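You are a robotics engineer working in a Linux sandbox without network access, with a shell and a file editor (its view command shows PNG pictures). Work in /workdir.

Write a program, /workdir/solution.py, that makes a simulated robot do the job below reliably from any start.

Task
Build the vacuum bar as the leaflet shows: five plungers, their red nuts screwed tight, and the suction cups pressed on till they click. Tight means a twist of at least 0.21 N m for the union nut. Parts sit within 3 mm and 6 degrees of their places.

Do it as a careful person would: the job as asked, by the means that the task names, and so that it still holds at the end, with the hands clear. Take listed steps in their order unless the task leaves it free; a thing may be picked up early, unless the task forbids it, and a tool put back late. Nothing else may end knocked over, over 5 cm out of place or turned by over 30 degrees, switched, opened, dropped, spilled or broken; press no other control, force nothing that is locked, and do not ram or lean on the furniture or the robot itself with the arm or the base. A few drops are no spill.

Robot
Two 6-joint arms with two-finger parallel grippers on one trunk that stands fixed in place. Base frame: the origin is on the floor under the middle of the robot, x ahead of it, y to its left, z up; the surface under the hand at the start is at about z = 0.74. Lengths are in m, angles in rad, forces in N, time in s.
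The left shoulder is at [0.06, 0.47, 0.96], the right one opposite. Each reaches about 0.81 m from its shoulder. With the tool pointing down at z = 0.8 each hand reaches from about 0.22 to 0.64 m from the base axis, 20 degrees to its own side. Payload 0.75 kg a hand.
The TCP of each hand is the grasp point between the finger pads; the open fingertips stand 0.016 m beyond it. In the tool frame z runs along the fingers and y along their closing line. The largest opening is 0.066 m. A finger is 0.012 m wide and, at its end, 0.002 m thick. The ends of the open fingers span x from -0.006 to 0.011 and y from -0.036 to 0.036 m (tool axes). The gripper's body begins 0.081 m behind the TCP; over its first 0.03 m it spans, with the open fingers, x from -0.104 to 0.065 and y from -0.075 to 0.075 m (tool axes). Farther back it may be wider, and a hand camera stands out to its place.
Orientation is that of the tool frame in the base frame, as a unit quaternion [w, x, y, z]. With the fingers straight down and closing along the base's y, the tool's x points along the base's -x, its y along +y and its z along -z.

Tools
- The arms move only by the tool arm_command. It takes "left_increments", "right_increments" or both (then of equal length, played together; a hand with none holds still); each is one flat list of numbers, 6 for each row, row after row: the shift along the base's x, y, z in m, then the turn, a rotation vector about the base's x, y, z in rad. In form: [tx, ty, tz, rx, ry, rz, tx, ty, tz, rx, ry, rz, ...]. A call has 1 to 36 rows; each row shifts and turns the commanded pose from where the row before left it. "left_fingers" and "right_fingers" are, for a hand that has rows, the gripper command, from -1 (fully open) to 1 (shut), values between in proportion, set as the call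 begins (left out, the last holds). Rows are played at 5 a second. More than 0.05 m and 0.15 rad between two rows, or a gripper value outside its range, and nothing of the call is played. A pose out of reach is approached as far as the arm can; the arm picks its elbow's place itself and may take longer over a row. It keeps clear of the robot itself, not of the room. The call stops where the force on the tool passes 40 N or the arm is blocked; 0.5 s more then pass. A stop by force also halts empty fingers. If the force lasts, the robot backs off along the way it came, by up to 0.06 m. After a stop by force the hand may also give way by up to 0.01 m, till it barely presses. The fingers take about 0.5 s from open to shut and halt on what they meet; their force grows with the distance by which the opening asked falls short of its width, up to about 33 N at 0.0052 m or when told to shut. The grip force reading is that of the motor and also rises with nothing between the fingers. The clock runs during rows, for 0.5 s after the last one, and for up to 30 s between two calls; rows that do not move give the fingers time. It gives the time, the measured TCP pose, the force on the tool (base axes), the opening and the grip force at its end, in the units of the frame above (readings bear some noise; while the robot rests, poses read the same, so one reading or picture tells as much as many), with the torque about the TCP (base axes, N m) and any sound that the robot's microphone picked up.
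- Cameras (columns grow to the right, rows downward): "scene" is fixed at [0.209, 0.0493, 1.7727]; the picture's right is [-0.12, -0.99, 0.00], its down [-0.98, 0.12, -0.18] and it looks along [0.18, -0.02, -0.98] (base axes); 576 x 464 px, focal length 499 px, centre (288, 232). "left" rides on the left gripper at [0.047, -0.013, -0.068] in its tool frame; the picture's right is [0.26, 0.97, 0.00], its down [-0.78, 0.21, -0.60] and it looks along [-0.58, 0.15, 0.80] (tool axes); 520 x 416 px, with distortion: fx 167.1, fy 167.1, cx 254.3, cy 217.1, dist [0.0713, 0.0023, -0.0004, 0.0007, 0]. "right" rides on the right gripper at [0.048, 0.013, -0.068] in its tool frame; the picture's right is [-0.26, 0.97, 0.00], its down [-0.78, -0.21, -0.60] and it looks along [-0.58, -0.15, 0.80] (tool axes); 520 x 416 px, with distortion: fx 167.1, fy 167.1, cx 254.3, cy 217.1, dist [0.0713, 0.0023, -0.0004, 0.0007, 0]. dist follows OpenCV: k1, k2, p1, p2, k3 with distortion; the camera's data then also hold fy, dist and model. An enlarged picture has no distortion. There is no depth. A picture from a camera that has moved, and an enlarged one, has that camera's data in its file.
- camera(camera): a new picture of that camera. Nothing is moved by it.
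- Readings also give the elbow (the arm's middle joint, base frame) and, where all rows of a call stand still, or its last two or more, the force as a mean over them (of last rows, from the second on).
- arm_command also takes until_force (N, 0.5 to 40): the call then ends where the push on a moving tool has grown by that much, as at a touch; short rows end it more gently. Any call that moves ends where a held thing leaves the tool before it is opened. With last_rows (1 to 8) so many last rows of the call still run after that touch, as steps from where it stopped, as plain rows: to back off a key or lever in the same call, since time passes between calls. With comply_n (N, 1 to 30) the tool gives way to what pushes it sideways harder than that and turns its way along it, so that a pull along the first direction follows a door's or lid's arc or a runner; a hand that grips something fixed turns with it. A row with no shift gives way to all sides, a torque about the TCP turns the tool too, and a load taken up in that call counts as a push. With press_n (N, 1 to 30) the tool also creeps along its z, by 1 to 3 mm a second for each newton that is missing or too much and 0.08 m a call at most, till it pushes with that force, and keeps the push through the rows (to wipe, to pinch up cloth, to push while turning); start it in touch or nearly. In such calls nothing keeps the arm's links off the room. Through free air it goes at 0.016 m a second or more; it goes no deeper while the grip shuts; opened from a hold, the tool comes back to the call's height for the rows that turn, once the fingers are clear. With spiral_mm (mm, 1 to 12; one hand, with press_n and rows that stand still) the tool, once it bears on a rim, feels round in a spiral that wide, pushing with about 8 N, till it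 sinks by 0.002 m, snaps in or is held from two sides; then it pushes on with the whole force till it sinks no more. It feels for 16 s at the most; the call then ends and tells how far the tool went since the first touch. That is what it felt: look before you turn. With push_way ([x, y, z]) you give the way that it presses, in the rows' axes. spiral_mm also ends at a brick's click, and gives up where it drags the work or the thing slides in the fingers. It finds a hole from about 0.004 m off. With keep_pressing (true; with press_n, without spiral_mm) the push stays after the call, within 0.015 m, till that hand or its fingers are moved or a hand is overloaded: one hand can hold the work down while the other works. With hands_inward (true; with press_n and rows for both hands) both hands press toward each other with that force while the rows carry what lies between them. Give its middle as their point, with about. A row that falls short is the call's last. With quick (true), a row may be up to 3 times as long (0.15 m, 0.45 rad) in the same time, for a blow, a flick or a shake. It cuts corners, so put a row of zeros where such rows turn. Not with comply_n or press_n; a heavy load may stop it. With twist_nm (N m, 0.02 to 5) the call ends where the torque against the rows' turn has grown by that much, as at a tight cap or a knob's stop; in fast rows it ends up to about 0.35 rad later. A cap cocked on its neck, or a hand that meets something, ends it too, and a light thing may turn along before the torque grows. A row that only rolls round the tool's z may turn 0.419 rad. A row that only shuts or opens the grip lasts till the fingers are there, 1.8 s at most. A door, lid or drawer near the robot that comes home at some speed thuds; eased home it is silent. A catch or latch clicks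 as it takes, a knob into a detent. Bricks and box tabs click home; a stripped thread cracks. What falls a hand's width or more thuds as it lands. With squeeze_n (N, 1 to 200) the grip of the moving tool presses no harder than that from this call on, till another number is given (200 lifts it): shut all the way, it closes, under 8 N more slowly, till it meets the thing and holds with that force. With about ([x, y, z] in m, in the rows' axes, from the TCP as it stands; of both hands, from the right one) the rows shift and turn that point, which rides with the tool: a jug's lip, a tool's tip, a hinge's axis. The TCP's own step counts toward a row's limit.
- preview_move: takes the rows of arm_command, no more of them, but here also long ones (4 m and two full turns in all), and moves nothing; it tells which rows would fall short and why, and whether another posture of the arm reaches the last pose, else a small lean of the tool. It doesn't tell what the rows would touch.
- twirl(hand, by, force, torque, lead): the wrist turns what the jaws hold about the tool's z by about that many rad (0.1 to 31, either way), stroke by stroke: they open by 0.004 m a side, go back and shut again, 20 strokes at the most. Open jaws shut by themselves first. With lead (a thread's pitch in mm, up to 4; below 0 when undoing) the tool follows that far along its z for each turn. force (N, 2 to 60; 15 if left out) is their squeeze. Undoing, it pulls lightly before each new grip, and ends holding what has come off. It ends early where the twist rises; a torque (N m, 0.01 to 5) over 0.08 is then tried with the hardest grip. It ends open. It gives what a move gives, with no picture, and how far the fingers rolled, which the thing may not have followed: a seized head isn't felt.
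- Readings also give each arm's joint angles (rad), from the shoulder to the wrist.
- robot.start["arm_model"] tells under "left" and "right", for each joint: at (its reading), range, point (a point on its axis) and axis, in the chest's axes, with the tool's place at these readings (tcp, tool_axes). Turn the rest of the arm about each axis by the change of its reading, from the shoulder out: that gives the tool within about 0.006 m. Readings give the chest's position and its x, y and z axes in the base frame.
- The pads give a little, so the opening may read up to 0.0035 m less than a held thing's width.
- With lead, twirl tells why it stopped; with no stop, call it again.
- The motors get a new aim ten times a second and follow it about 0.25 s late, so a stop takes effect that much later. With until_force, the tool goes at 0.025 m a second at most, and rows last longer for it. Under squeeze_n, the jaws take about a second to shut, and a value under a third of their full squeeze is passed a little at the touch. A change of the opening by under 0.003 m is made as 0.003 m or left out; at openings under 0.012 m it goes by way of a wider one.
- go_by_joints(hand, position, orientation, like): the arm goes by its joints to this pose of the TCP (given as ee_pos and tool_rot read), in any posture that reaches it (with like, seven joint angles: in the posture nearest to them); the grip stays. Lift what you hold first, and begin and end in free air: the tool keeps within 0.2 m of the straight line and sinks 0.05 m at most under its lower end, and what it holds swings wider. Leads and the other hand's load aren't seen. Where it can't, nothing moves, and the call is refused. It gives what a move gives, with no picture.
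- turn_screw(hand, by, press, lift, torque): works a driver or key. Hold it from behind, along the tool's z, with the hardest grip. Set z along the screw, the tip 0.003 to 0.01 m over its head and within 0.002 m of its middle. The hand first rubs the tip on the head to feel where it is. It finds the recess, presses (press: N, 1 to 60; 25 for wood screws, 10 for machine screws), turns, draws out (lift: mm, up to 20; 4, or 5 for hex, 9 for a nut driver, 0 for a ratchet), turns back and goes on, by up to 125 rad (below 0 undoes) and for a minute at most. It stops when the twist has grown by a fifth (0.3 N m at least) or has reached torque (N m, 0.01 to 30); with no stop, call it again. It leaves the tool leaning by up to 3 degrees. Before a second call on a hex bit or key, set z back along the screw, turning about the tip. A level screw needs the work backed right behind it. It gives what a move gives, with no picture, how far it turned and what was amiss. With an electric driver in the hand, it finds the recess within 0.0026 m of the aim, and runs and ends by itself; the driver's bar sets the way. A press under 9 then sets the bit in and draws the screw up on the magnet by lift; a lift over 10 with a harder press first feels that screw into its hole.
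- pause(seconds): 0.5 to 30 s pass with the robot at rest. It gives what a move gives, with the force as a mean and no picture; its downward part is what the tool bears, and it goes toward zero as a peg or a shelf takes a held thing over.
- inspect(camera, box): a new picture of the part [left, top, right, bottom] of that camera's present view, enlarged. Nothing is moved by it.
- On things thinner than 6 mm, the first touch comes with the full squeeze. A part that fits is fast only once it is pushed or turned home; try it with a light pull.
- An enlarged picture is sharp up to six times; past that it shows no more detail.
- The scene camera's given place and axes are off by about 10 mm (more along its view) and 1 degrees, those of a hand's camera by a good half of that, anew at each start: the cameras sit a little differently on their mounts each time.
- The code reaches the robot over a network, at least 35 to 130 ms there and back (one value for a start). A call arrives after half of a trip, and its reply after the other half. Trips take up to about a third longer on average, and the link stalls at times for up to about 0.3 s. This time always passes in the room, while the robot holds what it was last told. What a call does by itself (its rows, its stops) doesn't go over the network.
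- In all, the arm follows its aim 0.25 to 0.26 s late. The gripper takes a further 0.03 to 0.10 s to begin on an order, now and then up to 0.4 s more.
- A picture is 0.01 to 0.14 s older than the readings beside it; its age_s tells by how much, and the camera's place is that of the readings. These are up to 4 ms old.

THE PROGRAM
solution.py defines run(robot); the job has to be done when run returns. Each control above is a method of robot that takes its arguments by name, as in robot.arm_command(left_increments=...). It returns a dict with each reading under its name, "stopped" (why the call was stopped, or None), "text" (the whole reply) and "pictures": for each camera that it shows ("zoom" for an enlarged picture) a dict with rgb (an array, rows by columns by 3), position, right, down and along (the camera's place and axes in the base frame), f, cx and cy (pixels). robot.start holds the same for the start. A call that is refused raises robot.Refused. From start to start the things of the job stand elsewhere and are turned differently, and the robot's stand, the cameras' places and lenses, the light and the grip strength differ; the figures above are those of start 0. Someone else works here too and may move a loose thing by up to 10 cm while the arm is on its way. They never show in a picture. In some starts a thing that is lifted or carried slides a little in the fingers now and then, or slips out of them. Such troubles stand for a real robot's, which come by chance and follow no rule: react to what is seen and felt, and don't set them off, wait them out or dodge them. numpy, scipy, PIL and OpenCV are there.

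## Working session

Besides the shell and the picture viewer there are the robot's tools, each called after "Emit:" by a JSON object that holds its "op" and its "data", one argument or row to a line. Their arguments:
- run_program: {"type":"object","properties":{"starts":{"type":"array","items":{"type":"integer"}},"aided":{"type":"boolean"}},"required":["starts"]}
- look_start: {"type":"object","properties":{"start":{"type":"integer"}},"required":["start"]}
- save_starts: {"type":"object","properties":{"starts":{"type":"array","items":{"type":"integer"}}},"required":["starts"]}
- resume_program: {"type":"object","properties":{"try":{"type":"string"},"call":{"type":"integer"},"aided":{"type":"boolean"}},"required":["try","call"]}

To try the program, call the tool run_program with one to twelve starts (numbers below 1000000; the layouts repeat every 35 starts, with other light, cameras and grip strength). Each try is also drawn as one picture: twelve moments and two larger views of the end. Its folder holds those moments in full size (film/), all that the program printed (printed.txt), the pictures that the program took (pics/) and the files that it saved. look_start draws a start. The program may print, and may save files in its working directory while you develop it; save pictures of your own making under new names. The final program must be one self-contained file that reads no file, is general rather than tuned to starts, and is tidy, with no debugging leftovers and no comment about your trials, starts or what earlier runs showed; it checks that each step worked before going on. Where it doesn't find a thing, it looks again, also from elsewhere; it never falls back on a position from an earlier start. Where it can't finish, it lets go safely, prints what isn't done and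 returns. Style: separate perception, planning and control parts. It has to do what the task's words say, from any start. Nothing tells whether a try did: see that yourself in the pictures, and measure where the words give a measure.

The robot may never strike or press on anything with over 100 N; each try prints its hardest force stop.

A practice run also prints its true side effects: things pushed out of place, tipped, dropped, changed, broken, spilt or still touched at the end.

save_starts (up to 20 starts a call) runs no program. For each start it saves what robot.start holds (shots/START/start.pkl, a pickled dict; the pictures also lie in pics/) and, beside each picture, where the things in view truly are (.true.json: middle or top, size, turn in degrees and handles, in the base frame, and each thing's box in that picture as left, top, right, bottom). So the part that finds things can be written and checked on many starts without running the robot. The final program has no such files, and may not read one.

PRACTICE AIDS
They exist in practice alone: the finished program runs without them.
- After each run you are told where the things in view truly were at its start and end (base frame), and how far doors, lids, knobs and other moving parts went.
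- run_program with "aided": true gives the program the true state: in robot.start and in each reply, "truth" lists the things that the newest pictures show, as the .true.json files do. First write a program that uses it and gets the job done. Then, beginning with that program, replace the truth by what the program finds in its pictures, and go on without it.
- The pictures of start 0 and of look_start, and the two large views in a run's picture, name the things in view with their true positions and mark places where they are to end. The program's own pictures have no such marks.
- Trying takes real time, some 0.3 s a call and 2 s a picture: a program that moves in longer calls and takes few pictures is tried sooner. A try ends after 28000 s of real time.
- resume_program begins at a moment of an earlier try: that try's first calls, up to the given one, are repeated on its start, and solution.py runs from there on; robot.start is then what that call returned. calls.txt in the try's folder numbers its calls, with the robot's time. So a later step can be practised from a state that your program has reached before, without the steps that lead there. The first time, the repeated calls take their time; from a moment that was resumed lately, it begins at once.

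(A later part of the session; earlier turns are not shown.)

```bash
cd /workdir && cat src/c_shapes.py src/d_dims.py src/e_fit.py src/f_detect.py
```

```text
# ======================================================================
# Perception: the round parts and their outlines
# ======================================================================

class Shape:
    """A body of revolution, given as (radius, height) corners in millimetres.

    Rims are the circles (radius, height) that show as edges; flanks are the
    stretches (radius, height, radius, height) that show against the background;
    its paint is a colour's name with a circle (radius, height) inside the stretch that has it.
    """
    CELL = 0.1 * MM

    def __init__(self, name, corners, rims, flanks, mark, paint=(None, 0, 0), lying=None, waist=(0, 0), home=0,
                 slack=0.35):
        self.name = name
        self.rims = np.array(rims, float) * MM
        self.flanks = np.array(flanks, float) * MM
        self.mark = mark * MM  # height of the point that a picture tells best
        self.colour, self.spot_radius, self.spot = paint[0], paint[1] * MM, paint[2] * MM
        self.lying = lying  # on its side: the axis's angle from upright (degrees), the level of its foot
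        self.grip_height, self.grip_width = np.multiply(waist, MM)  # where the fingers take it
        self.home = home * MM  # level of its foot above the bar, once it is fitted
        self.slack = slack * MM  # how far its true edges stray from the round ones
        corners = np.array(corners, float) * MM
        self.radius, self.height = corners.max(0)
        solid = np.zeros((int(self.height / self.CELL) + 21, int(self.radius / self.CELL) + 21), np.uint8)
        cv2.fillPoly(solid, [np.round(corners / self.CELL + [0, 10]).astype(np.int32)], 1)
        self.solid = cv2.erode(solid, np.ones((7, 7), np.uint8)).astype(bool)

    @functools.lru_cache(maxsize=64)
    def carrying(self, layers):
        """This shape with some (shape, level) layers on it, as one that shows the edges of those."""
        top, level = layers[-1]
        whole = copy.copy(top)
        whole.name, whole.mark, whole.spot = f"fitted {top.name}", level + top.mark, level + top.spot
        whole.rims = np.vstack([shape.rims + [0, level] for shape, level in layers])
        whole.flanks = np.vstack([shape.flanks + [0, level, 0, level] for shape, level in layers])
        whole.radius, whole.height = whole.rims.max(0)
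        whole.slack = max(shape.slack for shape, _ in layers)
        whole.solid = np.zeros((int(whole.height / self.CELL) + 40, int(whole.radius / self.CELL) + 40), bool)
        for shape, level in ((self, 0), *layers):
            rows, columns = shape.solid.shape
            whole.solid[int(level / self.CELL):][:rows, :columns] |= shape.solid
        return whole

    def on_side(self, azimuth):
        """The axis, and the level of the foot above the table, when it lies toward an azimuth."""
        tilt, level = self.lying
        return np.sin(tilt * DEG) * heading(azimuth) + np.cos(tilt * DEG) * UP, level * MM

    def blocks(self, points, eye):
        """Which points the body hides from the eye (all in the body's frame)."""
        reach = np.arange(0.4, 60, 0.5)[:, None] * MM
        along = points[:, None] + reach * unit(eye - points)[:, None]
        row = np.clip(np.round(along[..., 2] / self.CELL + 10), 0, self.solid.shape[0] - 1).astype(int)
        column = np.minimum(np.hypot(along[..., 0], along[..., 1]) / self.CELL, self.solid.shape[1] - 1).astype(int)
        return self.solid[row, column].any(1)

    def outline(self, eye, spacing):
        """Points and tangents of the edges that the eye sees, in the body's frame."""
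        points, tangents = [], []
        for radius, height in self.rims:
            turn = np.linspace(0, 2 * np.pi, int(2 * np.pi * radius / spacing) + 4, endpoint=False)
            points.append(np.c_[radius * np.cos(turn), radius * np.sin(turn), np.full(len(turn), height)])
            tangents.append(np.c_[-np.sin(turn), np.cos(turn), 0 * turn])
        for r0, z0, r1, z1 in self.flanks:
            grazing = (r0 + (r1 - r0) / (z1 - z0) * (eye[2] - z0)) / max(np.hypot(eye[0], eye[1]), 1e-6)
            if abs(grazing) >= 1:
                continue
            count = int((z1 - z0) * np.hypot(eye[0], eye[1]) / length(eye) / spacing) + 1
            share = (np.arange(count)[:, None] + 0.5) / count
            for side in (-1, 1):
                outward = heading(np.arctan2(eye[1], eye[0]) + side * np.arccos(grazing))
                low, high = r0 * outward + z0 * UP, r1 * outward + z1 * UP
                points.append(low + share * (high - low))
                tangents.append(np.tile(unit(high - low), (count, 1)))
        points, tangents = np.vstack(points), np.vstack(tangents)
        seen = ~self.blocks(points, eye)
        return points[seen], tangents[seen]


class Body:
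    """A shape at a place: the middle of its foot and the direction of its axis.

    A soft body may be pressed flat: `squash` points along the pressure and is the share that it has lost.
    """

    def __init__(self, shape, foot, axis=UP, squash=(0, 0, 0)):
        self.shape, self.foot, self.axis = shape, np.asarray(foot, float), unit(axis)
        self.squash = np.asarray(squash, float)

    def moved(self, mark, axis):
        return Body(self.shape, mark - self.shape.mark * unit(axis), axis, self.squash)

    def squashed(self, squash):
        return Body(self.shape, self.foot, self.axis, squash)

    def point(self, height):
        return self.foot + height * self.axis

    @property
    def mark(self):
        return self.point(self.shape.mark)

    @property
    def upright(self):
        return self.axis[2] > 0.9

    @property
    def lying(self):
        return abs(self.axis[2]) < 0.7

    @property
    def frame(self):
        return Pose(self.foot, np.c_[np.transpose(across(self.axis)), self.axis])

    def seen_from(self, pose):
        return self.placed_by(pose.inverse())

    def placed_by(self, pose):
        return Body(self.shape, pose.out(self.foot), pose.R @ self.axis, pose.R @ self.squash)

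    @property
    def paint(self):
        """Some points that show its colour from all sides."""
        return self.frame.out(self.shape.spot_radius * circle(12) + self.shape.spot * UP)

    def hides(self, points):
        """Which points it hides from an eye at the origin."""
        frame = self.frame
        eye, local = frame.into(np.zeros(3)), frame.into(points)
        rays = unit(eye - local)
        skip = np.maximum(np.sum((self.shape.height / 2 * UP - local) * rays, 1) - 30 * MM, 0)
        return self.shape.blocks(local + skip[:, None] * rays, eye)


PLUNGER = Shape(
    "plunger",
    corners=[(0, 0), (5, 0), (5.95, 0.7), (5.95, 15.8), (9, 16.3), (9, 17.8), (8.3, 18.7), (5.45, 18.7), (5.45, 37.5),
             (6, 37.5), (6, 48.7), (5.2, 49.8), (3.85, 49.8), (3.85, 56.9), (3, 57.8), (0, 57.8)],
    rims=[(5.95, 0.7), (9, 16.3), (9, 17.8), (8.3, 18.7), (6, 37.5), (6, 48.7), (3.85, 49.8), (3.85, 56.9), (3, 57.8)],
    flanks=[(5.95, 0.7, 5.95, 15.8), (6, 37.5, 6, 48.7), (3.85, 49.8, 3.85, 56.9)],
    mark=42, paint=("brass", 2, 54), lying=(95.6, 10.6), waist=(43, 12), home=1.9)
NUT = Shape(
    "nut",
    corners=[(10, 0), (14.8, 0), (14.8, 13.7), (6.35, 13.7), (6.35, 9.7), (10, 9.7)],
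    rims=[(10, 0), (14.8, 0), (14.8, 13.7), (6.35, 13.7), (6.35, 9.7)],
    flanks=[(14.8, 0, 14.8, 13.7)],
    mark=12, paint=("red", 11, 7), lying=(90, 14.7), waist=(7, 29.4), home=12, slack=0.7)
CUP = Shape(
    "cup",
    corners=[(0, 0), (8.9, 0), (8.9, 10.6), (12.85, 12.6), (9.4, 15.1), (12.85, 17.6), (9.1, 19.8), (14.95, 24.7),
             (14.3, 24.8), (3.7, 21.2), (0, 21.2)],
    rims=[(8.9, 0), (12.85, 12.6), (12.85, 17.6), (14.95, 24.7), (3.7, 21.2)],
    flanks=[(8.9, 0, 8.9, 10.6), (9.1, 19.8, 14.95, 24.7)],
    mark=20, paint=("blue", 9, 15), lying=(78, 9.5), waist=(14, 30), home=51.5)
SOCKET = Shape(
    "socket",
    corners=[(6.35, 0), (9.6, 0), (9.6, 9.3), (9.8, 9.3), (9.6, 18), (6.35, 18)],
    rims=[(9.6, 0), (9.8, 9.3), (9.6, 18), (6.35, 18)],
    flanks=[(9.6, 0, 9.6, 9.3), (9.8, 9.3, 9.8, 17)], mark=16)
ORDER = (PLUNGER, NUT, CUP)  # as they go on a socket

BAR_TOP = 48 * MM  # above the table
SOCKET_PITCH = 70 * MM


class Outline:
    """The edges of a body (given in the camera's frame) as they fall in a view."""

    def __init__(self, view, body, hidden=None):
        frame = body.frame
        self.pixel_size = length(body.mark) / view.f
        points, tangents = body.shape.outline(frame.into(np.zeros(3)), max(1.5 * self.pixel_size, 0.7 * MM))
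        axes = (np.eye(3) - np.outer(body.squash, unit(body.squash))) @ frame.R
        points = frame.p + points @ axes.T
        pixels = view.project(points)
        along = unit(view.project(points + 1e-4 * tangents @ axes.T) - pixels)
        both = np.vstack([points, body.paint])
        shown = view.contains(view.project(both)) & (both[:, 2] > 0.01)
        if hidden is not None:
            shown &= ~hidden(both)
        keep, painted = np.split(shown, [len(points)])
        self.share = keep.mean()
        self.points, self.pixels = points[keep], pixels[keep]
        self.normals = np.c_[along[:, 1], -along[:, 0]][keep]
        self.paint = view.project(body.paint)[painted]
        self.mask = getattr(view.colours, body.shape.colour) if body.shape.colour and painted.mean() > 0.4 else None

    def colour_response(self, shifts):
        """From 0 to 1, how far the body has its own colour at each of some shifts."""
        if self.mask is None:
            return np.full(len(shifts), 0.7)
        return np.minimum(View.sample(np.float32(self.mask), self.paint + shifts[:, None]).mean(1) / 0.5, 1)


class Fit:
    """A body fitted in the camera's frame, with the share of its outline that found an edge."""

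    def __init__(self, view, body, score, share, information):
        self.body, self.score, self.share = body, score, share
        x, y, z = body.mark
        self.sighting = np.array([x / z, y / z, np.log(z)])
        sideways = np.hypot(0.25 / view.f, 0.15 * MM / z) / max(score * share / 0.5, 0.3)
        inverse = body.mark / (body.mark @ body.mark)
        depth = np.sqrt(inverse @ np.linalg.inv(information[:3, :3] + np.eye(3)) @ inverse)
        self.spread = np.array([sideways, sideways, np.hypot(0.006, 3 * depth)])


def edge_response(view, pixels, normals, shifts, blur):
    """Mean strength of well-directed edges under an outline, for each of some shifts."""
    low = np.maximum(pixels.min(0) + shifts.min(0) - 4, 0).astype(int)
    high = np.minimum(pixels.max(0) + shifts.max(0) + 5, view.size).astype(int)
    patch = cv2.GaussianBlur(view.tone[low[1]:high[1], low[0]:high[0]], (0, 0), blur)
    gx, gy = (cv2.Sobel(patch, cv2.CV_32F, *order) * (1 + blur) / 8 for order in ((1, 0), (0, 1)))
    xx, yy, xy = (gx * gx).sum(-1), (gy * gy).sum(-1), (gx * gy).sum(-1)
    field = np.dstack([xx - yy, 2 * xy]) / (xx + yy + 12.0 ** 2)[..., None]
    doubled = np.c_[normals[:, 0] ** 2 - normals[:, 1] ** 2, 2 * normals[:, 0] * normals[:, 1]]
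    values = view.sample(field, pixels[None] + shifts[:, None] - low)
    return np.einsum("spk,pk->s", values, doubled) / len(pixels)


def search_body(view, body, reach, hidden=None):
    """Moves a body across the line of sight to where its outline best meets edges.

    Returns how well it does so, and the body.
    """
    outline = Outline(view, body, hidden)
    if len(outline.points) < 12:
        return -np.inf, body
    stride = max(1.0, 0.45 * MM / outline.pixel_size)
    count = min(int(reach / outline.pixel_size / stride) + 1, 36)
    shifts = np.mgrid[-count:count + 1, -count:count + 1].reshape(2, -1).T * stride
    shifts = shifts[np.hypot(*shifts.T) <= count * stride]
    thin = slice(None, None, len(outline.points) // 120 + 1)
    response = edge_response(view, outline.pixels[thin], outline.normals[thin], shifts, 0.6 * stride)
    response += 0.3 * outline.colour_response(shifts)
    ray = view.ray(view.project(body.mark) + shifts[response.argmax()])
    return response.max(), body.moved(ray * body.mark[2] / ray[2], body.axis)


def fit_body(view, body, depth_spread, lean_spread=0.0, hidden=None):
    """Draws a body's outline onto the edges of a view. None if too little of it shows."""
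    shape, mark, axis = body.shape, body.mark, body.axis
    sight = unit(mark)
    prior = np.zeros((6, 6))
    prior[:3, :3] = np.outer(sight, sight) / depth_spread ** 2 + np.eye(3) / 0.02 ** 2
    prior[3:, 3:] = np.eye(3) / max(lean_spread, 1e-5) ** 2
    for reach in np.r_[np.geomspace(0.9 * MM, shape.slack, 5), shape.slack]:
        outline = Outline(view, body.moved(mark, axis), hidden)
        if len(outline.points) < 12:
            return None
        reach = max(reach / outline.pixel_size, 1.5)
        offset, strength = view.edges(outline.pixels, outline.normals, reach)
        pull = np.stack([np.sum((view.project(outline.points + 1e-5 * way) - outline.pixels) * outline.normals, 1)
                         for way in np.eye(3)], 1) / 1e-5
        slopes = np.c_[pull, np.cross(outline.points - mark, pull)]
        trust = strength ** 2 / (strength ** 2 + 5.0 ** 2)
        gone = np.r_[mark - body.mark, rotvec(rot_between(body.axis, axis))]
        step = np.zeros(6)
        for scale in (1.5, 0.8, 0.6):
            weights = trust * robust_weights(offset - slopes @ step, scale * reach) / (0.8 * reach) ** 2
            information = slopes.T * weights @ slopes
            step = np.linalg.solve(information + prior, slopes.T @ (weights * offset) - prior @ gone)
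        mark, axis = mark + step[:3], rot(step[3:]) @ axis
    score = np.mean(trust * robust_weights(offset - slopes @ step, 0.7 * reach))
    score *= (1 + outline.colour_response(np.zeros((1, 2)))[0]) / 2
    return Fit(view, body.moved(mark, axis), float(score), outline.share, information)


def locate(view, guesses, reach, depth_spread, lean_spread=0.0, hidden=None):
    """The best fit that grows from any of some guesses, or None."""
    steps = min(round(depth_spread / length(guesses[0].mark) / 0.03), 5)
    found = []
    for guess in guesses:
        depths = [search_body(view, guess.moved(guess.mark * (1 + 0.03 * step), guess.axis), reach, hidden)
                  for step in range(-steps, steps + 1)]
        depths.sort(key=lambda pair: -pair[0])
        found += [(response - 0.3 * rank, body) for rank, (response, body) in enumerate(depths)]
    found.sort(key=lambda pair: -pair[0])
    fits = [fit_body(view, body, depth_spread, lean_spread, hidden) for _, body in found[:3 + 3 * (len(guesses) > 6)]]
    return max((fit for fit in fits if fit), key=lambda fit: fit.score, default=None)


def finger_corners(gap, side, back=35):
    """Corners of a finger's last stretch (back millimetres long) in the tool's frame."""
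    corners = [(x, side * (y + gap / 2 / MM), 16 - depth)
               for depth in (0, back)
               for x in (-1.86 - 0.345 * depth, 8.01 + 0.204 * depth)
               for y in (0.03 + 0.092 * depth, 1.59 + 0.432 * depth)]
    return np.array(corners) * MM


def finger_shadow(mount, gap):
    """A test for the points (camera's frame) that lie behind the fingers."""
    hulls = []
    for side in (-1, 1):
        corners = mount.into(finger_corners(gap, side, back=55))
        flat = corners[:, :2] / corners[:, 2:]
        hulls.append(flat[cv2.convexHull(flat.astype(np.float32), returnPoints=False).ravel()])

    def hidden(points):
        flat = points[:, :2] / np.maximum(points[:, 2:], 1e-4)
        result = np.zeros(len(points), bool)
        for hull in hulls:
            along = unit(np.roll(hull, -1, 0) - hull)
            outside = (flat[:, None] - hull) * np.c_[along[:, 1], -along[:, 0]]
            result |= outside.sum(-1).max(1) < 0.006
        return result

    return hidden


def bar_shadow(frame):
    """A test for the points that lie behind the bar, whose frame is given in the camera's."""
    eye, corners = frame.into(np.zeros(3)), np.array([[[-183, -20, 8]], [[183, 20, BAR_TOP / MM - 1.5]]]) * MM

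    def hidden(points):
        local = frame.into(points)
        enter, leave = np.sort((corners - local) / (eye - local + 1e-12), axis=0)
        return np.maximum(enter.max(1), 0) < np.minimum(leave.min(1), 1)

    return hidden


def finger_outline(mount, gap):
    """Points and tangents along the outline of both fingertips, in the tool's frame."""
    points, tangents = [], []
    for side in (-1, 1):
        corners = finger_corners(gap, side)
        seen = mount.into(corners)
        hull = cv2.convexHull((seen[:, :2] / seen[:, 2:]).astype(np.float32), returnPoints=False).ravel()
        for first, second in zip(hull, np.roll(hull, -1)):
            if min(first, second) < 4:
                edge = corners[second] - corners[first]
                count = int(np.sqrt(length(edge) / MM) * 2.2)
                points += [corners[first] + edge * (k + 0.7) / (count + 0.4) for k in range(count)]
                tangents += [unit(edge)] * count
    return np.array(points), np.array(tangents)


def fit_mount(shots, nominal, change):
    """The camera's true place on the hand, from (view, opening) pairs that show the fingers.

    Returns a score, the change from the nominal mount and its information matrix.
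    """
    prior = np.diag(1 / np.r_[[7 * MM] * 3, [0.5 * DEG] * 3] ** 2)
    widest = min(view.f for view, _ in shots)
    for reach in (0.16, 0.12, 0.08, 0.05, 0.03, 0.02, 0.012, 0.008, 0.005, 0.005, 0.005):
        information, pull, scores = np.zeros((6, 6)), np.zeros(6), []
        mount = nominal.nudged(change)
        for view, gap in shots:
            if reach > 0.04 and view.f > widest:
                continue
            points, tangents = finger_outline(mount, gap)
            pixels = view.project(mount.into(points))
            along = unit(view.project(mount.into(points + 1e-4 * tangents)) - pixels)
            normals = np.c_[along[:, 1], -along[:, 0]]
            span = max(reach * view.f, 1.5)
            offset, strength = view.edges(pixels, normals, span, rising=True)
            dark = view.sample(view.smooth, pixels + (offset[:, None] - 2.5) * normals).max(-1) < 95
            inside = view.contains(pixels, 3)
            weights = inside * dark * (strength > 6) * robust_weights(offset, 0.8 * span)
            slopes = np.stack([np.sum((view.project(nominal.nudged(change + 1e-5 * way).into(points)) - pixels)
                                      * normals, 1) for way in np.eye(6)], 1) / 1e-5
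            information += slopes.T * weights @ slopes / (0.3 * span) ** 2
            pull += slopes.T @ (weights * offset) / (0.3 * span) ** 2
            scores.append(weights.sum() / max(inside.sum(), 1))
        change = change + np.linalg.solve(information + prior, pull - prior @ change)
    return min(scores), change, information


# ======================================================================
# Perception: finding things by their colours
# ======================================================================

TABLE_COLOUR = np.array([112.0, 137.0, 117.0])
BAR_TABS = np.array([[along, side, 8] for along in (-151, 151) for side in (-33, 33)]) * MM


def white_balance(view):
    """Gains that give the table, as this camera sees it, its usual colour."""
    r, g, b = np.moveaxis(view.smooth, -1, 0)
    greenish = (g > 1.04 * r) & (g > 1.02 * b) & (g * g > 1.25 * r * b) & (g > 50)
    return TABLE_COLOUR / np.median(view.smooth[greenish], 0) if greenish.mean() > 0.02 else np.ones(3)


class Colours:
    """Masks of the colours that matter in a picture."""

    def __init__(self, rgb):
        r, g, b = np.moveaxis(rgb + 4, -1, 0).astype(np.float32)
        self.red = (r > 1.8 * g) & (r > 1.8 * b) & (g < 1.4 * b) & (r > 40)
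        self.blue = (b > 2.1 * r) & (b > 1.35 * g) & (b > 50)
        self.orange = (r > 1.4 * g) & (g > 1.7 * b) & (r > 60)
        self.table = (g > 1.11 * r) & (g < 1.5 * r) & (g > 1.06 * b) & (g < 1.35 * b) & (g > 50)
        self.grey = (np.max([r, g, b], 0) < 1.17 * np.min([r, g, b], 0)) & (g > 70) & ~self.table
        self.yellow = (np.minimum(r, g) - b) / (g + 20)
        self.brass = (r < 1.42 * g) & (r > 0.93 * g) & (self.yellow > 0.13)

    def brass_specks(self, width):
        """Patches of brass that are narrower than `width` pixels."""
        by_orange = cv2.dilate(cv2.erode(np.uint8(self.orange), np.ones((3, 3))), np.ones((9, 9))) > 0
        speck = cv2.morphologyEx(self.yellow, cv2.MORPH_TOPHAT, disc(int(width) // 2))
        return self.brass & ~by_orange & (speck > 0.13)


def on_level(camera, rays, z):
    """Where rays of a camera meet a level plane; those that miss it end far away."""
    rays = rays @ camera.R.T
    return camera.p + rays * (camera.p[2] - z) / np.maximum(-rays[..., 2:], 1e-3)


def spots(view, camera, mask, z, narrowest, widest):
    """The middles of the blobs that, taken to be at height z, have a fitting width."""
    found = []
    for contour in cv2.findContours(mask.astype(np.uint8), cv2.RETR_LIST, cv2.CHAIN_APPROX_NONE)[0]:
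        if cv2.contourArea(contour, oriented=True) > 0:
            continue
        corners = contour + np.array([[-0.5, 0], [0.5, 0], [0, -0.5], [0, 0.5]])
        rays = view.ray(cv2.convexHull(corners.reshape(-1, 2).astype(np.float32))[:, 0])
        facing = axes_of(unit(rays.mean(0)), X)
        flat = rays @ facing
        middle, sides, _ = cv2.minAreaRect((flat[:, 1:] / flat[:, :1]).astype(np.float32))
        point = on_level(camera, facing @ np.r_[1, middle], z)
        distance = length(point - camera.p)
        if narrowest < max(sides) * distance < widest and distance < 0.6:
            found.append(point)
    return found


def share_in(view, camera, mask, points):
    """The share of some points (on the last axis but one) that fall on a mask."""
    seen = camera.into(points)
    pixels = view.project(seen)
    columns, rows = np.moveaxis(np.clip(np.round(pixels), 0, view.size - 1).astype(int), -1, 0)
    return np.mean(mask[rows, columns] & view.contains(pixels, 0) & (seen[..., 2] > 0.01), -1)


def find_leads(view, camera, table_z):
    """Where there seem to be parts on the table: (shape, a point in it)."""
    colours, ring = view.colours, circle(16) * 32 * MM
    brass = colours.brass_specks(view.f * 18 * MM / (camera.p[2] - table_z))
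    leads = []
    for shape, mask, widths in ((NUT, colours.red, (20, 62)), (CUP, colours.blue, (20, 68)), (PLUNGER, brass, (4, 16))):
        for point in spots(view, camera, mask, table_z + shape.spot, *np.multiply(widths, MM)):
            if share_in(view, camera, colours.table, point * [1, 1, 0] + table_z * UP + ring) > 0.2:
                leads.append((shape, point))
    return leads


def find_bar(view, camera, levels):
    """Finds the bar roughly, by its orange feet and grey top, on a table at any of some levels.

    Returns (x, y, yaw, level), or None if it doesn't show.
    """
    colours = view.colours
    tabs = (BAR_TABS[:, None] + np.array([[0, 0, 0], [9, 0, 0], [-9, 0, 0], [0, 7, 0], [0, -7, 0]]) * MM)
    top = np.array([[x, y, BAR_TOP / MM] for x in range(-170, 171, 17) for y in (-14, 14)]) * MM
    yaws = np.arange(0, 360, 1.0) * DEG
    turns = np.array([about_z(yaw) for yaw in yaws])
    best = 0.8, None
    oranges = [spot for level in levels for spot in spots(view, camera, colours.orange, level + 8 * MM, 0.015, 0.045)]
    for spot, tab in itertools.product(oranges, BAR_TABS[:2]):
        middles = spot - turns @ tab
        feet, band = (np.einsum("nij,pj->npi", turns, points.reshape(-1, 3)) + middles[:, None]
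                      for points in (tabs, top))
        score = (share_in(view, camera, colours.orange, feet) + share_in(view, camera, colours.grey, band)
                 - 3 * share_in(view, camera, colours.table, band))
        score = np.convolve(np.r_[score[-1], score, score[0]], [0.25, 0.5, 0.25], "valid")
        if score.max() > best[0]:
            x, y, level = middles[score.argmax()]
            best = score.max(), np.array([x, y, yaws[score.argmax()] % np.pi, level])
    return best[1]


def resting(shape, camera, point, table_z, poses):
    """The bodies, one for each (axis, level) pose, whose coloured spot a camera would see at a point."""
    ray = unit(camera.into(point))
    return [Body(shape, on_level(camera, ray, table_z + level + shape.spot * axis[2]) - shape.spot * axis, axis)
            for axis, level in poses]
```

```bash
cd /workdir && cat src/a_base.py src/g_arm.py w.py x_drop.py ed.py tmp/t20.py tmp/t22.py snap.py; ps aux | grep python | head
```

```text
"""Builds the vacuum bar: five plungers, five union nuts, five suction cups.

Parts of this file: geometry, perception, estimation, planning, control, job.
Lengths are in metres and angles in radians unless a name says otherwise.
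"""
import contextlib
import copy
import functools
import itertools

import cv2
import numpy as np
from scipy.optimize import linear_sum_assignment
from scipy.spatial.transform import Rotation

MM = 0.001
DEG = np.pi / 180
X, Y, UP = np.eye(3)
HANDS = ("left", "right")
TABLE_Z = 0.74
MAX_GAP = 66 * MM


class Mishap(Exception):
    """A step didn't go as planned; the job can look again and go on."""


class Unfinished(Exception):
    """The job can't be finished."""


# ======================================================================
# Geometry
# ======================================================================

def unit(v):
    v = np.asarray(v, float)
    return v / np.maximum(np.linalg.norm(v, axis=-1, keepdims=True), 1e-12)


def length(v):
    return float(np.linalg.norm(v))


def cross(a, b):
    return np.array([a[1] * b[2] - a[2] * b[1], a[2] * b[0] - a[0] * b[2], a[0] * b[1] - a[1] * b[0]])


def rot(vector):
    """Rotation matrix of a rotation vector."""
    return cv2.Rodrigues(np.asarray(vector, float))[0]


def rotvec(matrix):
    return Rotation.from_matrix(matrix).as_rotvec()


def rot_between(a, b):
    """The smallest rotation that takes direction a to direction b."""
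    axis = cross(a, b)
    return rot(unit(axis) * np.arctan2(length(axis), np.dot(a, b)))


def angle_between(a, b):
    return float(np.arctan2(length(cross(a, b)), np.dot(a, b)))


def wrap(angle):
    return (angle + np.pi) % (2 * np.pi) - np.pi


def heading(azimuth):
    return np.array([np.cos(azimuth), np.sin(azimuth), 0.0])


def circle(count):
    return np.array([heading(turn) for turn in np.arange(count) * 2 * np.pi / count])


def azimuth_of(v):
    return float(np.arctan2(v[1], v[0]))


def across(axis):
    """Two unit vectors at right angles to the axis and to each other."""
    first = unit(cross(axis, np.eye(3)[np.argmin(np.abs(axis))]))
    return first, cross(axis, first)


def axes_of(first, second):
    """Right-handed axes: one along first, one as near to second as can be."""
    third = unit(cross(first, second))
    return np.c_[first, cross(third, first), third]


def about_y(angle):
    c, s, zero = np.cos(angle), np.sin(angle), 0 * angle
    return np.moveaxis(np.array([[c, zero, s], [zero, zero + 1, zero], [-s, zero, c]]), (0, 1), (-2, -1))


def about_z(angle):
    c, s, zero = np.cos(angle), np.sin(angle), 0 * angle
    return np.moveaxis(np.array([[c, -s, zero], [s, c, zero], [zero, zero, zero + 1]]), (0, 1), (-2, -1))


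def disc(radius):
    """A round structuring element; the radius is in cells."""
    return cv2.getStructuringElement(cv2.MORPH_ELLIPSE, (2 * int(round(radius)) + 1,) * 2)


class Pose:
    """A rigid placement: position p and axes R (as columns)."""

    def __init__(self, p, R):
        self.p, self.R = np.asarray(p, float), np.asarray(R, float)

    def __matmul__(self, other):
        return Pose(self.p + self.R @ other.p, self.R @ other.R)

    def inverse(self):
        return Pose(-self.R.T @ self.p, self.R.T)

    def out(self, points):
        """Points given in this frame, in the outer frame."""
        return np.asarray(points) @ self.R.T + self.p

    def into(self, points):
        """Points given in the outer frame, in this frame."""
        return (np.asarray(points) - self.p) @ self.R

    def shifted(self, step):
        return Pose(self.p + step, self.R)

    def turned(self, vector, about):
        turn = rot(vector)
        return Pose(about + turn @ (self.p - about), turn @ self.R)

    def nudged(self, change):
        """Shifted by change[:3] and turned by change[3:], both in its own axes."""
        return self @ Pose(change[:3], rot(change[3:]))

    def step_to(self, other):
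        return np.r_[other.p - self.p, rotvec(other.R @ self.R.T)]

    def toward(self, other, share):
        step = self.step_to(other) * share
        return Pose(self.p + step[:3], rot(step[3:]) @ self.R)


# ======================================================================
# Estimation: the arms and the world
# ======================================================================

class Arm:
    """The kinematics of one arm. The left arm's angles are mirrored, so both share the formulas."""
    JOINTS = [0, 1, 3, 4, 5, 6]
    STIFFNESS = np.array([60, 300, 230, 105, 40, 10])  # N m / rad
    USUAL = np.array([-0.6, 0.2, 1.5, 0, 1.2, 0])  # the middle of the postures that it works in

    def __init__(self, start, name):
        model = start["arm_model"][name]
        _, shoulder, elbow, _, wrist, _ = np.array(model["point"])[self.JOINTS]
        self.shoulder = shoulder + start["chest position"]
        self.upper, self.fore = length(elbow - shoulder), length(wrist - elbow)
        self.hand = length(model["tcp"] - wrist)
        self.bend = np.arctan2(np.dot(cross(UP, elbow - shoulder), model["axis"][1]),
                               elbow[2] - shoulder[2]) - model["at"][1]
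        self.side = 1 if name == "left" else -1
        self.mirror = np.array([-self.side, 1, 1, -self.side, 1, -self.side])
        self.limits = np.array(model["range"])[self.JOINTS]
        self.reach = self.upper + self.fore - 14 * MM  # of the wrist, with the elbow still bent
        tool = Pose(np.add(model["tcp"], start["chest position"]),
                    Rotation.from_matrix(np.transpose(model["tool_axes"])).as_matrix())
        self.wide_view = View(start["pictures"][name])
        self.mount = tool.inverse() @ self.wide_view.read_pose

    def chain(self, angles):
        """The tool's pose, and a point on each joint's axis with that axis."""
        swing = about_z(angles[0])
        elbow = self.shoulder + self.upper * swing @ about_y(angles[1] + self.bend)[:, 2]
        forearm = swing @ about_y(angles[1] + angles[2]) @ about_z(angles[3])
        wrist = elbow + self.fore * forearm[:, 2]
        tool = forearm @ about_y(angles[4]) @ about_z(angles[5])
        points = np.array([self.shoulder, self.shoulder, elbow, wrist, wrist, wrist])
        axes = np.array([UP, swing[:, 1], swing[:, 1], forearm[:, 2], forearm[:, 1], tool[:, 2]])
        return Pose(wrist + self.hand * tool[:, 2], tool), points, axes

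    def pose(self, angles):
        return self.chain(angles)[0]

    def stretch(self, pose):
        """From the shoulder to the wrist."""
        return pose.p - self.hand * pose.R[..., 2] - self.shoulder

    def angles(self, pose):
        """Joint angles for a pose or an array of poses; for one out of reach, those of the stretched arm."""
        x, y, z = np.moveaxis(self.stretch(pose), -1, 0)
        span = np.clip(np.sqrt(x * x + y * y + z * z), 0.05, self.upper + self.fore - 1e-4)
        at_shoulder = np.arccos((span ** 2 + self.upper ** 2 - self.fore ** 2) / (2 * span * self.upper))
        at_wrist = np.arccos((span ** 2 + self.fore ** 2 - self.upper ** 2) / (2 * span * self.fore))
        swing, slope = np.arctan2(y, x), np.arctan2(np.hypot(x, y), z)
        lift = slope - at_shoulder - self.bend
        hand = np.swapaxes(about_z(swing) @ about_y(slope + at_wrist), -1, -2) @ pose.R
        return np.stack([swing, lift, slope + at_wrist - lift, np.arctan2(hand[..., 1, 2], hand[..., 0, 2]),
                         np.arccos(np.clip(hand[..., 2, 2], -1, 1)), np.arctan2(hand[..., 2, 1], -hand[..., 2, 0])], -1)

    def within_reach(self, pose, spare=8 * MM):
        """The pose, drawn level toward the shoulder if the arm has too little length to spare for it."""
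        stretch = self.stretch(pose)
        excess = length(stretch[:2]) - np.sqrt((self.upper + self.fore - spare) ** 2 - stretch[2] ** 2)
        return pose.shifted(-unit(stretch * [1, 1, 0]) * max(excess, 0))

    def strain(self, angles, force):
        """How far the aim of each joint has to lie beyond its angle for the tool to push with a force."""
        tool, points, axes = self.chain(angles)
        return np.cross(axes, tool.p - points) @ force / self.STIFFNESS

    def load(self, angles):
        """Roughly the torque with which the arm's weight bears on each joint."""
        tool, points, axes = self.chain(angles)
        centres = np.array([points[1:3].mean(0), points[2:4].mean(0), points[3], tool.out([-0.015, 0, -0.11])])
        weights = np.array([8, 6, 3, 7]) * (np.arange(6)[:, None] <= [1, 2, 3, 5])
        return np.einsum("jm,jmk,jk->j", weights, np.cross(UP, centres - points[:, None]), axes)

    def influences(self, angles):
        """What the error of each joint's reading grows with: a constant, the load and the angle."""
        return np.array([np.ones(6), self.load(angles), angles - self.USUAL])


# ---------------- logging wrapper ----------------
def _fmt(v):
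    if isinstance(v, Part): return 'Part(%s)' % v.shape.name
    if isinstance(v, Fitting): return 'Fit(%s,%d,%.1f)' % (v.shape.name, v.stack.number, v.level * 1000)
    if isinstance(v, Stack): return 'Stack(%d,%d)' % (v.number, len(v.parts))
    if isinstance(v, Body): return 'Body(%s,%s,%s)' % (v.shape.name, v.foot * 1000, (v.axis / DEG).round(1))
    if isinstance(v, Shape): return v.name
    if isinstance(v, Pose): return 'Pose(%s)' % (v.p * 1000)
    if isinstance(v, (float, np.floating)): return '%.4g' % v
    if isinstance(v, (tuple, list)): return '(' + ','.join(_fmt(x) for x in v[:6]) + ')'
    if isinstance(v, np.ndarray): return 'arr%s' % (v.shape,) if v.size > 6 else str(v.round(3).tolist())
    if callable(v) or isinstance(v, (View, Fit)): return '.'
    return str(v)
DEPTH = [0]
def trace(cls, name, before=True, after=None):
    f = getattr(cls, name)
    @functools.wraps(f)
    def g(self, *a, **k):
        who = getattr(self, 'name', None) or getattr(getattr(self, 'hand', None), 'name', ' ')
        head = ' ' * DEPTH[0] + who[0] + '.' + name + _fmt(a)
        if before: log(head); DEPTH[0] += 1
        try: r = f(self, *a, **k)
        finally:
            if before: DEPTH[0] -= 1
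        if not before or r is not None or after: log(head if not before else ' ' * DEPTH[0] + name, '->', _fmt(r), after(self, r, *a) if after else '')
        return r
    setattr(cls, name, g)
for _n in [n for n in vars(Worker) if n[0] != '_' and callable(getattr(Worker, n)) and n not in ('view_pose', 'holding', 'level', 'travel', 'rise', 'confirm', 'check_held', 'check_grip', 'tight', 'fitting_pose', 'sink', 'turn', 'check_top', 'sight_top', 'seize', 'release', 'park', 'look_from', 'cup_on_tip', 'turn_upright')]: trace(Worker, _n)
for _n in ('next_move', 'early_move', 'strokes', 'regrasp'): trace(Planner, _n, False)
trace(Job, 'recover', False)
trace(Worker, 'cup_on_tip', False, lambda s, r, st, *a: 'aside %s' % ((s.hand.pose.out(s.hand.held.foot) - s.world.body(st).foot) * 1000))
def _held(s, r, *a):
    h = s.hand.held
    return 'pinch %s axis %s sq %.2f tilt %s' % ((h.point(h.shape.grip_height) - PINCH) * 1000, np.array([lean_of(h), h.axis[1]]) / DEG, length(h.squash), (s.hand.pose.R @ h.axis)[:2] / DEG) + ' ' + SCORE[0] if h else ''
def _world(s, r, *a):
    w = s.world
    return '%s bar %s %s off %s tz %.1f' % (''.join(p.shape.name[0] for p in w.loose), w.state[w.bar] * [1000, 1000, 1 / DEG], w.bar_sure, w.offsets(s.hand.name) / DEG, w.table_z * 1000)
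trace(Eye, 'sight_held', False, _held)
trace(Eye, 'scan', False, _world)
trace(Eye, 'calibrate', False, lambda s, r: s.world.state[s.world.slots[s.hand.name][18:21]] * 1000)
trace(Eye, 'adopt', False, lambda s, r, *a: _fmt(s.world.body(s.world.loose[-1])) + ' %.2f' % a[0].score)
trace(Eye, 'sight_top', False, lambda s, r, st, *a: '%s tilt %.1f %s bar %s' % (_fmt(st.parts[-1]), st.parts[-1].tilt / DEG, ' '.join(SCORE[2::-1]), s.world.state[s.world.bar] * [1000, 1000, 1 / DEG]))
_believable = Eye.believable
SCORE = ['']
def believable(self, fit, *a):
    SCORE[:] = ['%.2f/%.2f' % (fit.score, fit.share) if fit else 'nofit'] + SCORE[:2]
    return _believable(self, fit, *a)
Eye.believable = believable
_sight = Eye.sight
def sight(self, thing, *a, **k):
    b = self.world.body(thing).foot - self.hand.pose.out(PINCH)
    r = _sight(self, thing, *a, **k)
    log(' ' * DEPTH[0] + 'sight', _fmt(thing), r, SCORE[0], 'rel', (self.world.body(thing).foot - self.hand.pose.out(PINCH)) * 1000, 'chg', (self.world.body(thing).foot - self.hand.pose.out(PINCH) - b) * 1000)
    return r
Eye.sight = sight
_play = Hand.play
GOAL = [None]
def play(self, path, *a, **k):
    GOAL[0] = self.arm.pose(path[-1])
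    return _play(self, path, *a, **k)
Hand.play = play
_command = Hand.command
def command(self, rows, gap=None, **o):
    _command(self, rows, gap, **o); r = self.reply; P = self.pose
    e = '' if GOAL[0] is None else 'e %s' % ((P.out(PINCH) - GOAL[0].out(PINCH)) @ about_z(self.angles[0]) * 1000); GOAL[0] = None
    log(' ' * DEPTH[0] + '.', self.name[0], 't%.0f n%d' % (r['t'], len(rows)), 'p', P.out(PINCH) * 1000, e, 'az %.0f' % (azimuth_of(P.R[:, 1]) / DEG), 'F', self.reading('contact_force'), 'T %.2f gap %.1f' % (self.twist, self.gap * 1000), r['stopped'] or '', r.get('heard') or '', 'REACH' if 'out of reach' in r['text'] else '', ' '.join('%s=%s' % kv for kv in o.items()))
Hand.command = command
_step = Job.step
def step(self):
    if not self.survey: checkpoint(self, 't %.0f %s' % (max(w.hand.reply['t'] for w in self.workers.values()), [len(s.parts) for s in self.world.stacks]))
    return _step(self)
Job.step = step
_print = print
SAID = []
def print(*a):
    log('PRINT', *a); SAID.append(' '.join(map(str, a)))
    if SAID[-1].startswith('Going') and SAID.count(SAID[-1]) > 5: raise RuntimeError('stuck')
    if not SAID[-1].startswith('Going'): _print(*a)
_run = run
RESUME = None
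def _go(robot):
    if RESUME:
        job = restore(RESUME, robot)
        Job.__new__ = lambda cls, *a: job
        Job.__init__ = lambda self, *a: None
    _run(robot)
    log('END'); _print(len(SAID), 'mishaps')
run = guarded(_go)
# ---------------- recovery test (practice only): lets go of some carried parts ----------------
_send = Hand.send
DROP = {}
def send(self, rows, **o):
    if not DROP:
        DROP['rng'] = rng = np.random.default_rng(int(abs(self.robot.start['left_ee_pos'][0]) * 1e4 + abs(self.robot.start['right_ee_pos'][1]) * 1e7))
        DROP['left'] = {s: sorted(rng.integers(0, 9, 1 + (rng.random() < 0.3)).tolist()) for s in ORDER}; DROP['seen'] = dict.fromkeys(ORDER, 0)
        log('DROPS', {s.name: v for s, v in DROP['left'].items()})
    rows = np.round(rows, 4)
    if self.held is not None and self.gap > 5 * MM and np.abs(np.sum(rows[:, :3], 0)).max() > 0.07:
        shape = self.held.shape; DROP['seen'][shape] += 1
        if DROP['left'][shape] and DROP['seen'][shape] > DROP['left'][shape][0]:
            DROP['left'][shape].pop(0)
            k = int(DROP['rng'].integers(1, len(rows) + 1))
            _send(self, rows[:k]); log('DROPPING', shape.name, self.pose.p * 1000)
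            _send(self, np.zeros((2, 6)), gap=self.gap + 8 * MM); _send(self, np.zeros((4, 6)), gap=0)
            raise Mishap('the held thing left the tool (test, %s)' % shape.name)
    return _send(self, rows, **o)
Hand.send = send
def sub(f, a, b, n=1):
    import glob
    f=glob.glob('/workdir/src/'+f+'_*.py')[0] if len(f)==1 else f
    s=open(f).read(); assert s.count(a)==n, (f,a,s.count(a)); open(f,'w').write(s.replace(a,b))
# for a run: replay to the end with the code it ran, and for every wide scan after a call print what became of a true lying part
from rep import *
from snap import snap
run, first = sys.argv[1], int(sys.argv[2])
G = source('tmp/src_v6'); F = Fake(run); G['print'] = lambda *a: None
exec(open('x_drop.py').read().replace('log(', '(lambda *a: 0)('), G)
OUT = []; Eye = G['Eye']
def wrap(kind):
    f = getattr(Eye, kind)
    def g(self, *a, **k):
        d = snap(self, kind, a, F.i); n = F.i; d['pic'] = n + 1
        OUT.append(d); r = f(self, *a, **k); d['result'] = r; d['pic'] = n + 1 if F.i > n else n; return r
    setattr(Eye, kind, g)
for kind in ('sight', 'sight_held', 'sight_top', 'scan'): wrap(kind)
job = G['Job'](F)
try: job.build()
except (Stop, G['Unfinished']): pass
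pickle.dump(OUT, open(f'tmp/snap_{run}.pkl', 'wb')); pickle.dump(job.world.floor_views, open(f'tmp/floor_{run}.pkl', 'wb')); print(run, F.i, len(F.L), len(OUT), flush=True)
# refit of a lying plunger in given zoom pictures, with wider search
from rep import *
from snap import *
import mont, time
G = source('src'); DEG, MM, PL = G['DEG'], G['MM'], G['PLUNGER']; ims = []
for run, pic, P, yaw in (('020_start36', 256, [0.272, 0.151, 0.748], 0), ('020_start36', 259, [0.272, 0.151, 0.748], 0), ('020_start36', 286, [0.272, 0.151, 0.748], 0), ('020_start39', 313, [0.297, -0.037, 0.748], 0), ('020_start39', 319, [0.297, -0.037, 0.748], 0)):
    F = Fake(run); d = [d for d in pickle.load(open(f'tmp/snap_{run}.pkl', 'rb')) if d['kind'] == 'scan' and d['call'] < pic][-1]
    R = Serve(F); job, k, _ = revive(G, R, d); R.i = d['pic']; wide = k.eye.wide(); cam = k.hand.camera
    lead = min([p for s, p in G['find_leads'](wide, cam, job.world.table_z) if s is PL], key=lambda p: np.linalg.norm((p - P)[:2]))
    R.i = pic; view = k.eye.zoom([cam.into(lead)], 0.05)
    print([t for t in truth(F, pic, 'spring plunger') if t['centre'][2] < .76][:1], 'doubt', k.eye.doubt / DEG)
    sides = [PL.on_side(a) for a in np.arange(0, 360, 10) * DEG]
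    guesses = [b.seen_from(cam) for b in G['resting'](PL, cam, lead, job.world.table_z, sides)]
    fit = k.eye.locate_far(view, guesses, 4 * MM, None, 3 * DEG); ims.append(draw(G, view, [fit.body], size=330, text='%.2f' % fit.score))
    b0 = fit.body
    for it in range(3):
        fit = G['locate'](view, [fit.body], 3 * MM, 20 * MM, 10 * DEG)
        w = fit.body.placed_by(cam); print('   ', pic, '%.2f' % fit.score, 'depth chg %.1f' % ((np.linalg.norm(fit.body.mark) - np.linalg.norm(b0.mark)) * 1000), 'tilt %.1f' % (np.arccos(w.axis[2]) / DEG), 'az %.1f' % (G['azimuth_of'](w.axis) / DEG), 'was %.1f' % (G['azimuth_of'](cam.R @ b0.axis) / DEG), w.point(.029) * 1000)
    ims.append(draw(G, view, [fit.body], size=330, text='%.2f' % fit.score))
mont.mont(ims, 'tmp/m.png', 4, 1.0)
# light snapshots of an Eye's situation, independent of the source version
import numpy as np
def snap(eye, kind, args, call):
    w, h = eye.world, eye.hand
    B = lambda b: b and (b.shape.name, b.foot.copy(), b.axis.copy(), b.squash.copy())
    def ref(t):
        if t in w.loose: return ('loose', w.loose.index(t))
        if t in w.stacks: return ('stack', t.number)
        return t if isinstance(t, float) else None
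    return dict(version=5 if hasattr(w, 'BIAS') else 4, kind=kind, call=call, hand=h.name, reply={k: v for k, v in h.reply.items() if k.startswith(h.name)}, held=B(h.held), state=w.state.copy(), cover=w.cover.astype(np.float64).copy(),
                known=w.bar_known, loose=[(p.shape.name, p.slots.copy(), np.array(p.axis)) for p in w.loose], stacks=[[(f.shape.name, f.level, f.turned, f.fast) for f in s.parts] for s in w.stacks], args=[ref(a) for a in args])
def revive(G, F, d, job=None):
    job = job or G['Job'](F); w = job.world; S = {s.name: s for s in G['ORDER']}
    w.state, w.cover, w.bar_known = d['state'].copy(), d['cover'].copy(), d['known']; w.bar_sure = w.bar_known
    w.loose = [G['Part'](S[n], s, a) for n, s, a in d['loose']]; w.floor_views = []
    if d.get('version', 4) == 4 and hasattr(G['World'], 'BIAS'):
        at = [12] * 6 + [36] * 6
        w.state = np.insert(w.state, at, 0); w.cover = np.insert(np.insert(w.cover, at, 0, 0), at, 0, 1)
        for p in w.loose: p.slots = p.slots + 12
    for s, parts in zip(w.stacks, d['stacks']):
        s.parts = []
        for n, level, turned, fast in parts:
            s.parts.append(s.bearing(S[n], level)); s.parts[-1].turned, s.parts[-1].fast = turned, fast
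    k = job.workers[d['hand']]; k.hand.reply = d['reply']; k.hand.held = d['held'] and G['Body'](S[d['held'][0]], *d['held'][1:])
    args = [w.loose[a[1]] if isinstance(a, tuple) and a[0] == 'loose' else w.stacks[a[1]] if isinstance(a, tuple) else a for a in d['args']]
    return job, k, args

class Serve:
    class Refused(Exception): pass
    """A robot that serves one logged picture for any request."""
    def __init__(s, F): s.F = F; s.start = F.start; s.i = 0
    def camera(s, **k): return s.F.reply(s.i)
    def inspect(s, **k):
        r = s.F.reply(s.i)
        if 'zoom' not in r['pictures']: raise StopIteration
        return r
def draw(G, view, bodies, hidden=None, size=400, text='', box=None, colours=((255,0,255),(0,255,255),(255,255,0))):
    import cv2
    px = [G['Outline'](view, b, hidden).pixels for b in bodies]; A = np.vstack(px)
    if not len(A): return np.zeros((size, size, 3), np.uint8)
    c = (A.min(0) + A.max(0)) / 2; r = (A.max(0) - A.min(0)).max() * 0.65 + 8
    s = size / 2 / r; M = np.array([[-s, 0, size / 2 + s * c[0]], [0, -s, size / 2 + s * c[1]]])
    im = cv2.warpAffine((255 * (view.rgb[..., ::-1] / 255.) ** 0.75).astype(np.uint8), M, (size, size), flags=cv2.INTER_CUBIC)
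    for k, P in enumerate(px):
        for p in -P * s + M[:, 2]: cv2.circle(im, tuple(np.round(p * 16).astype(int)), 10, colours[k % len(colours)], -1, cv2.LINE_AA, 4)
    cv2.putText(im, text, (2, 12), 0, 0.42, (0, 255, 255), 1, cv2.LINE_AA)
    return im
agent     9645  0.0  0.0   4320  2680 ?        S    08:20   0:00 grep python
```

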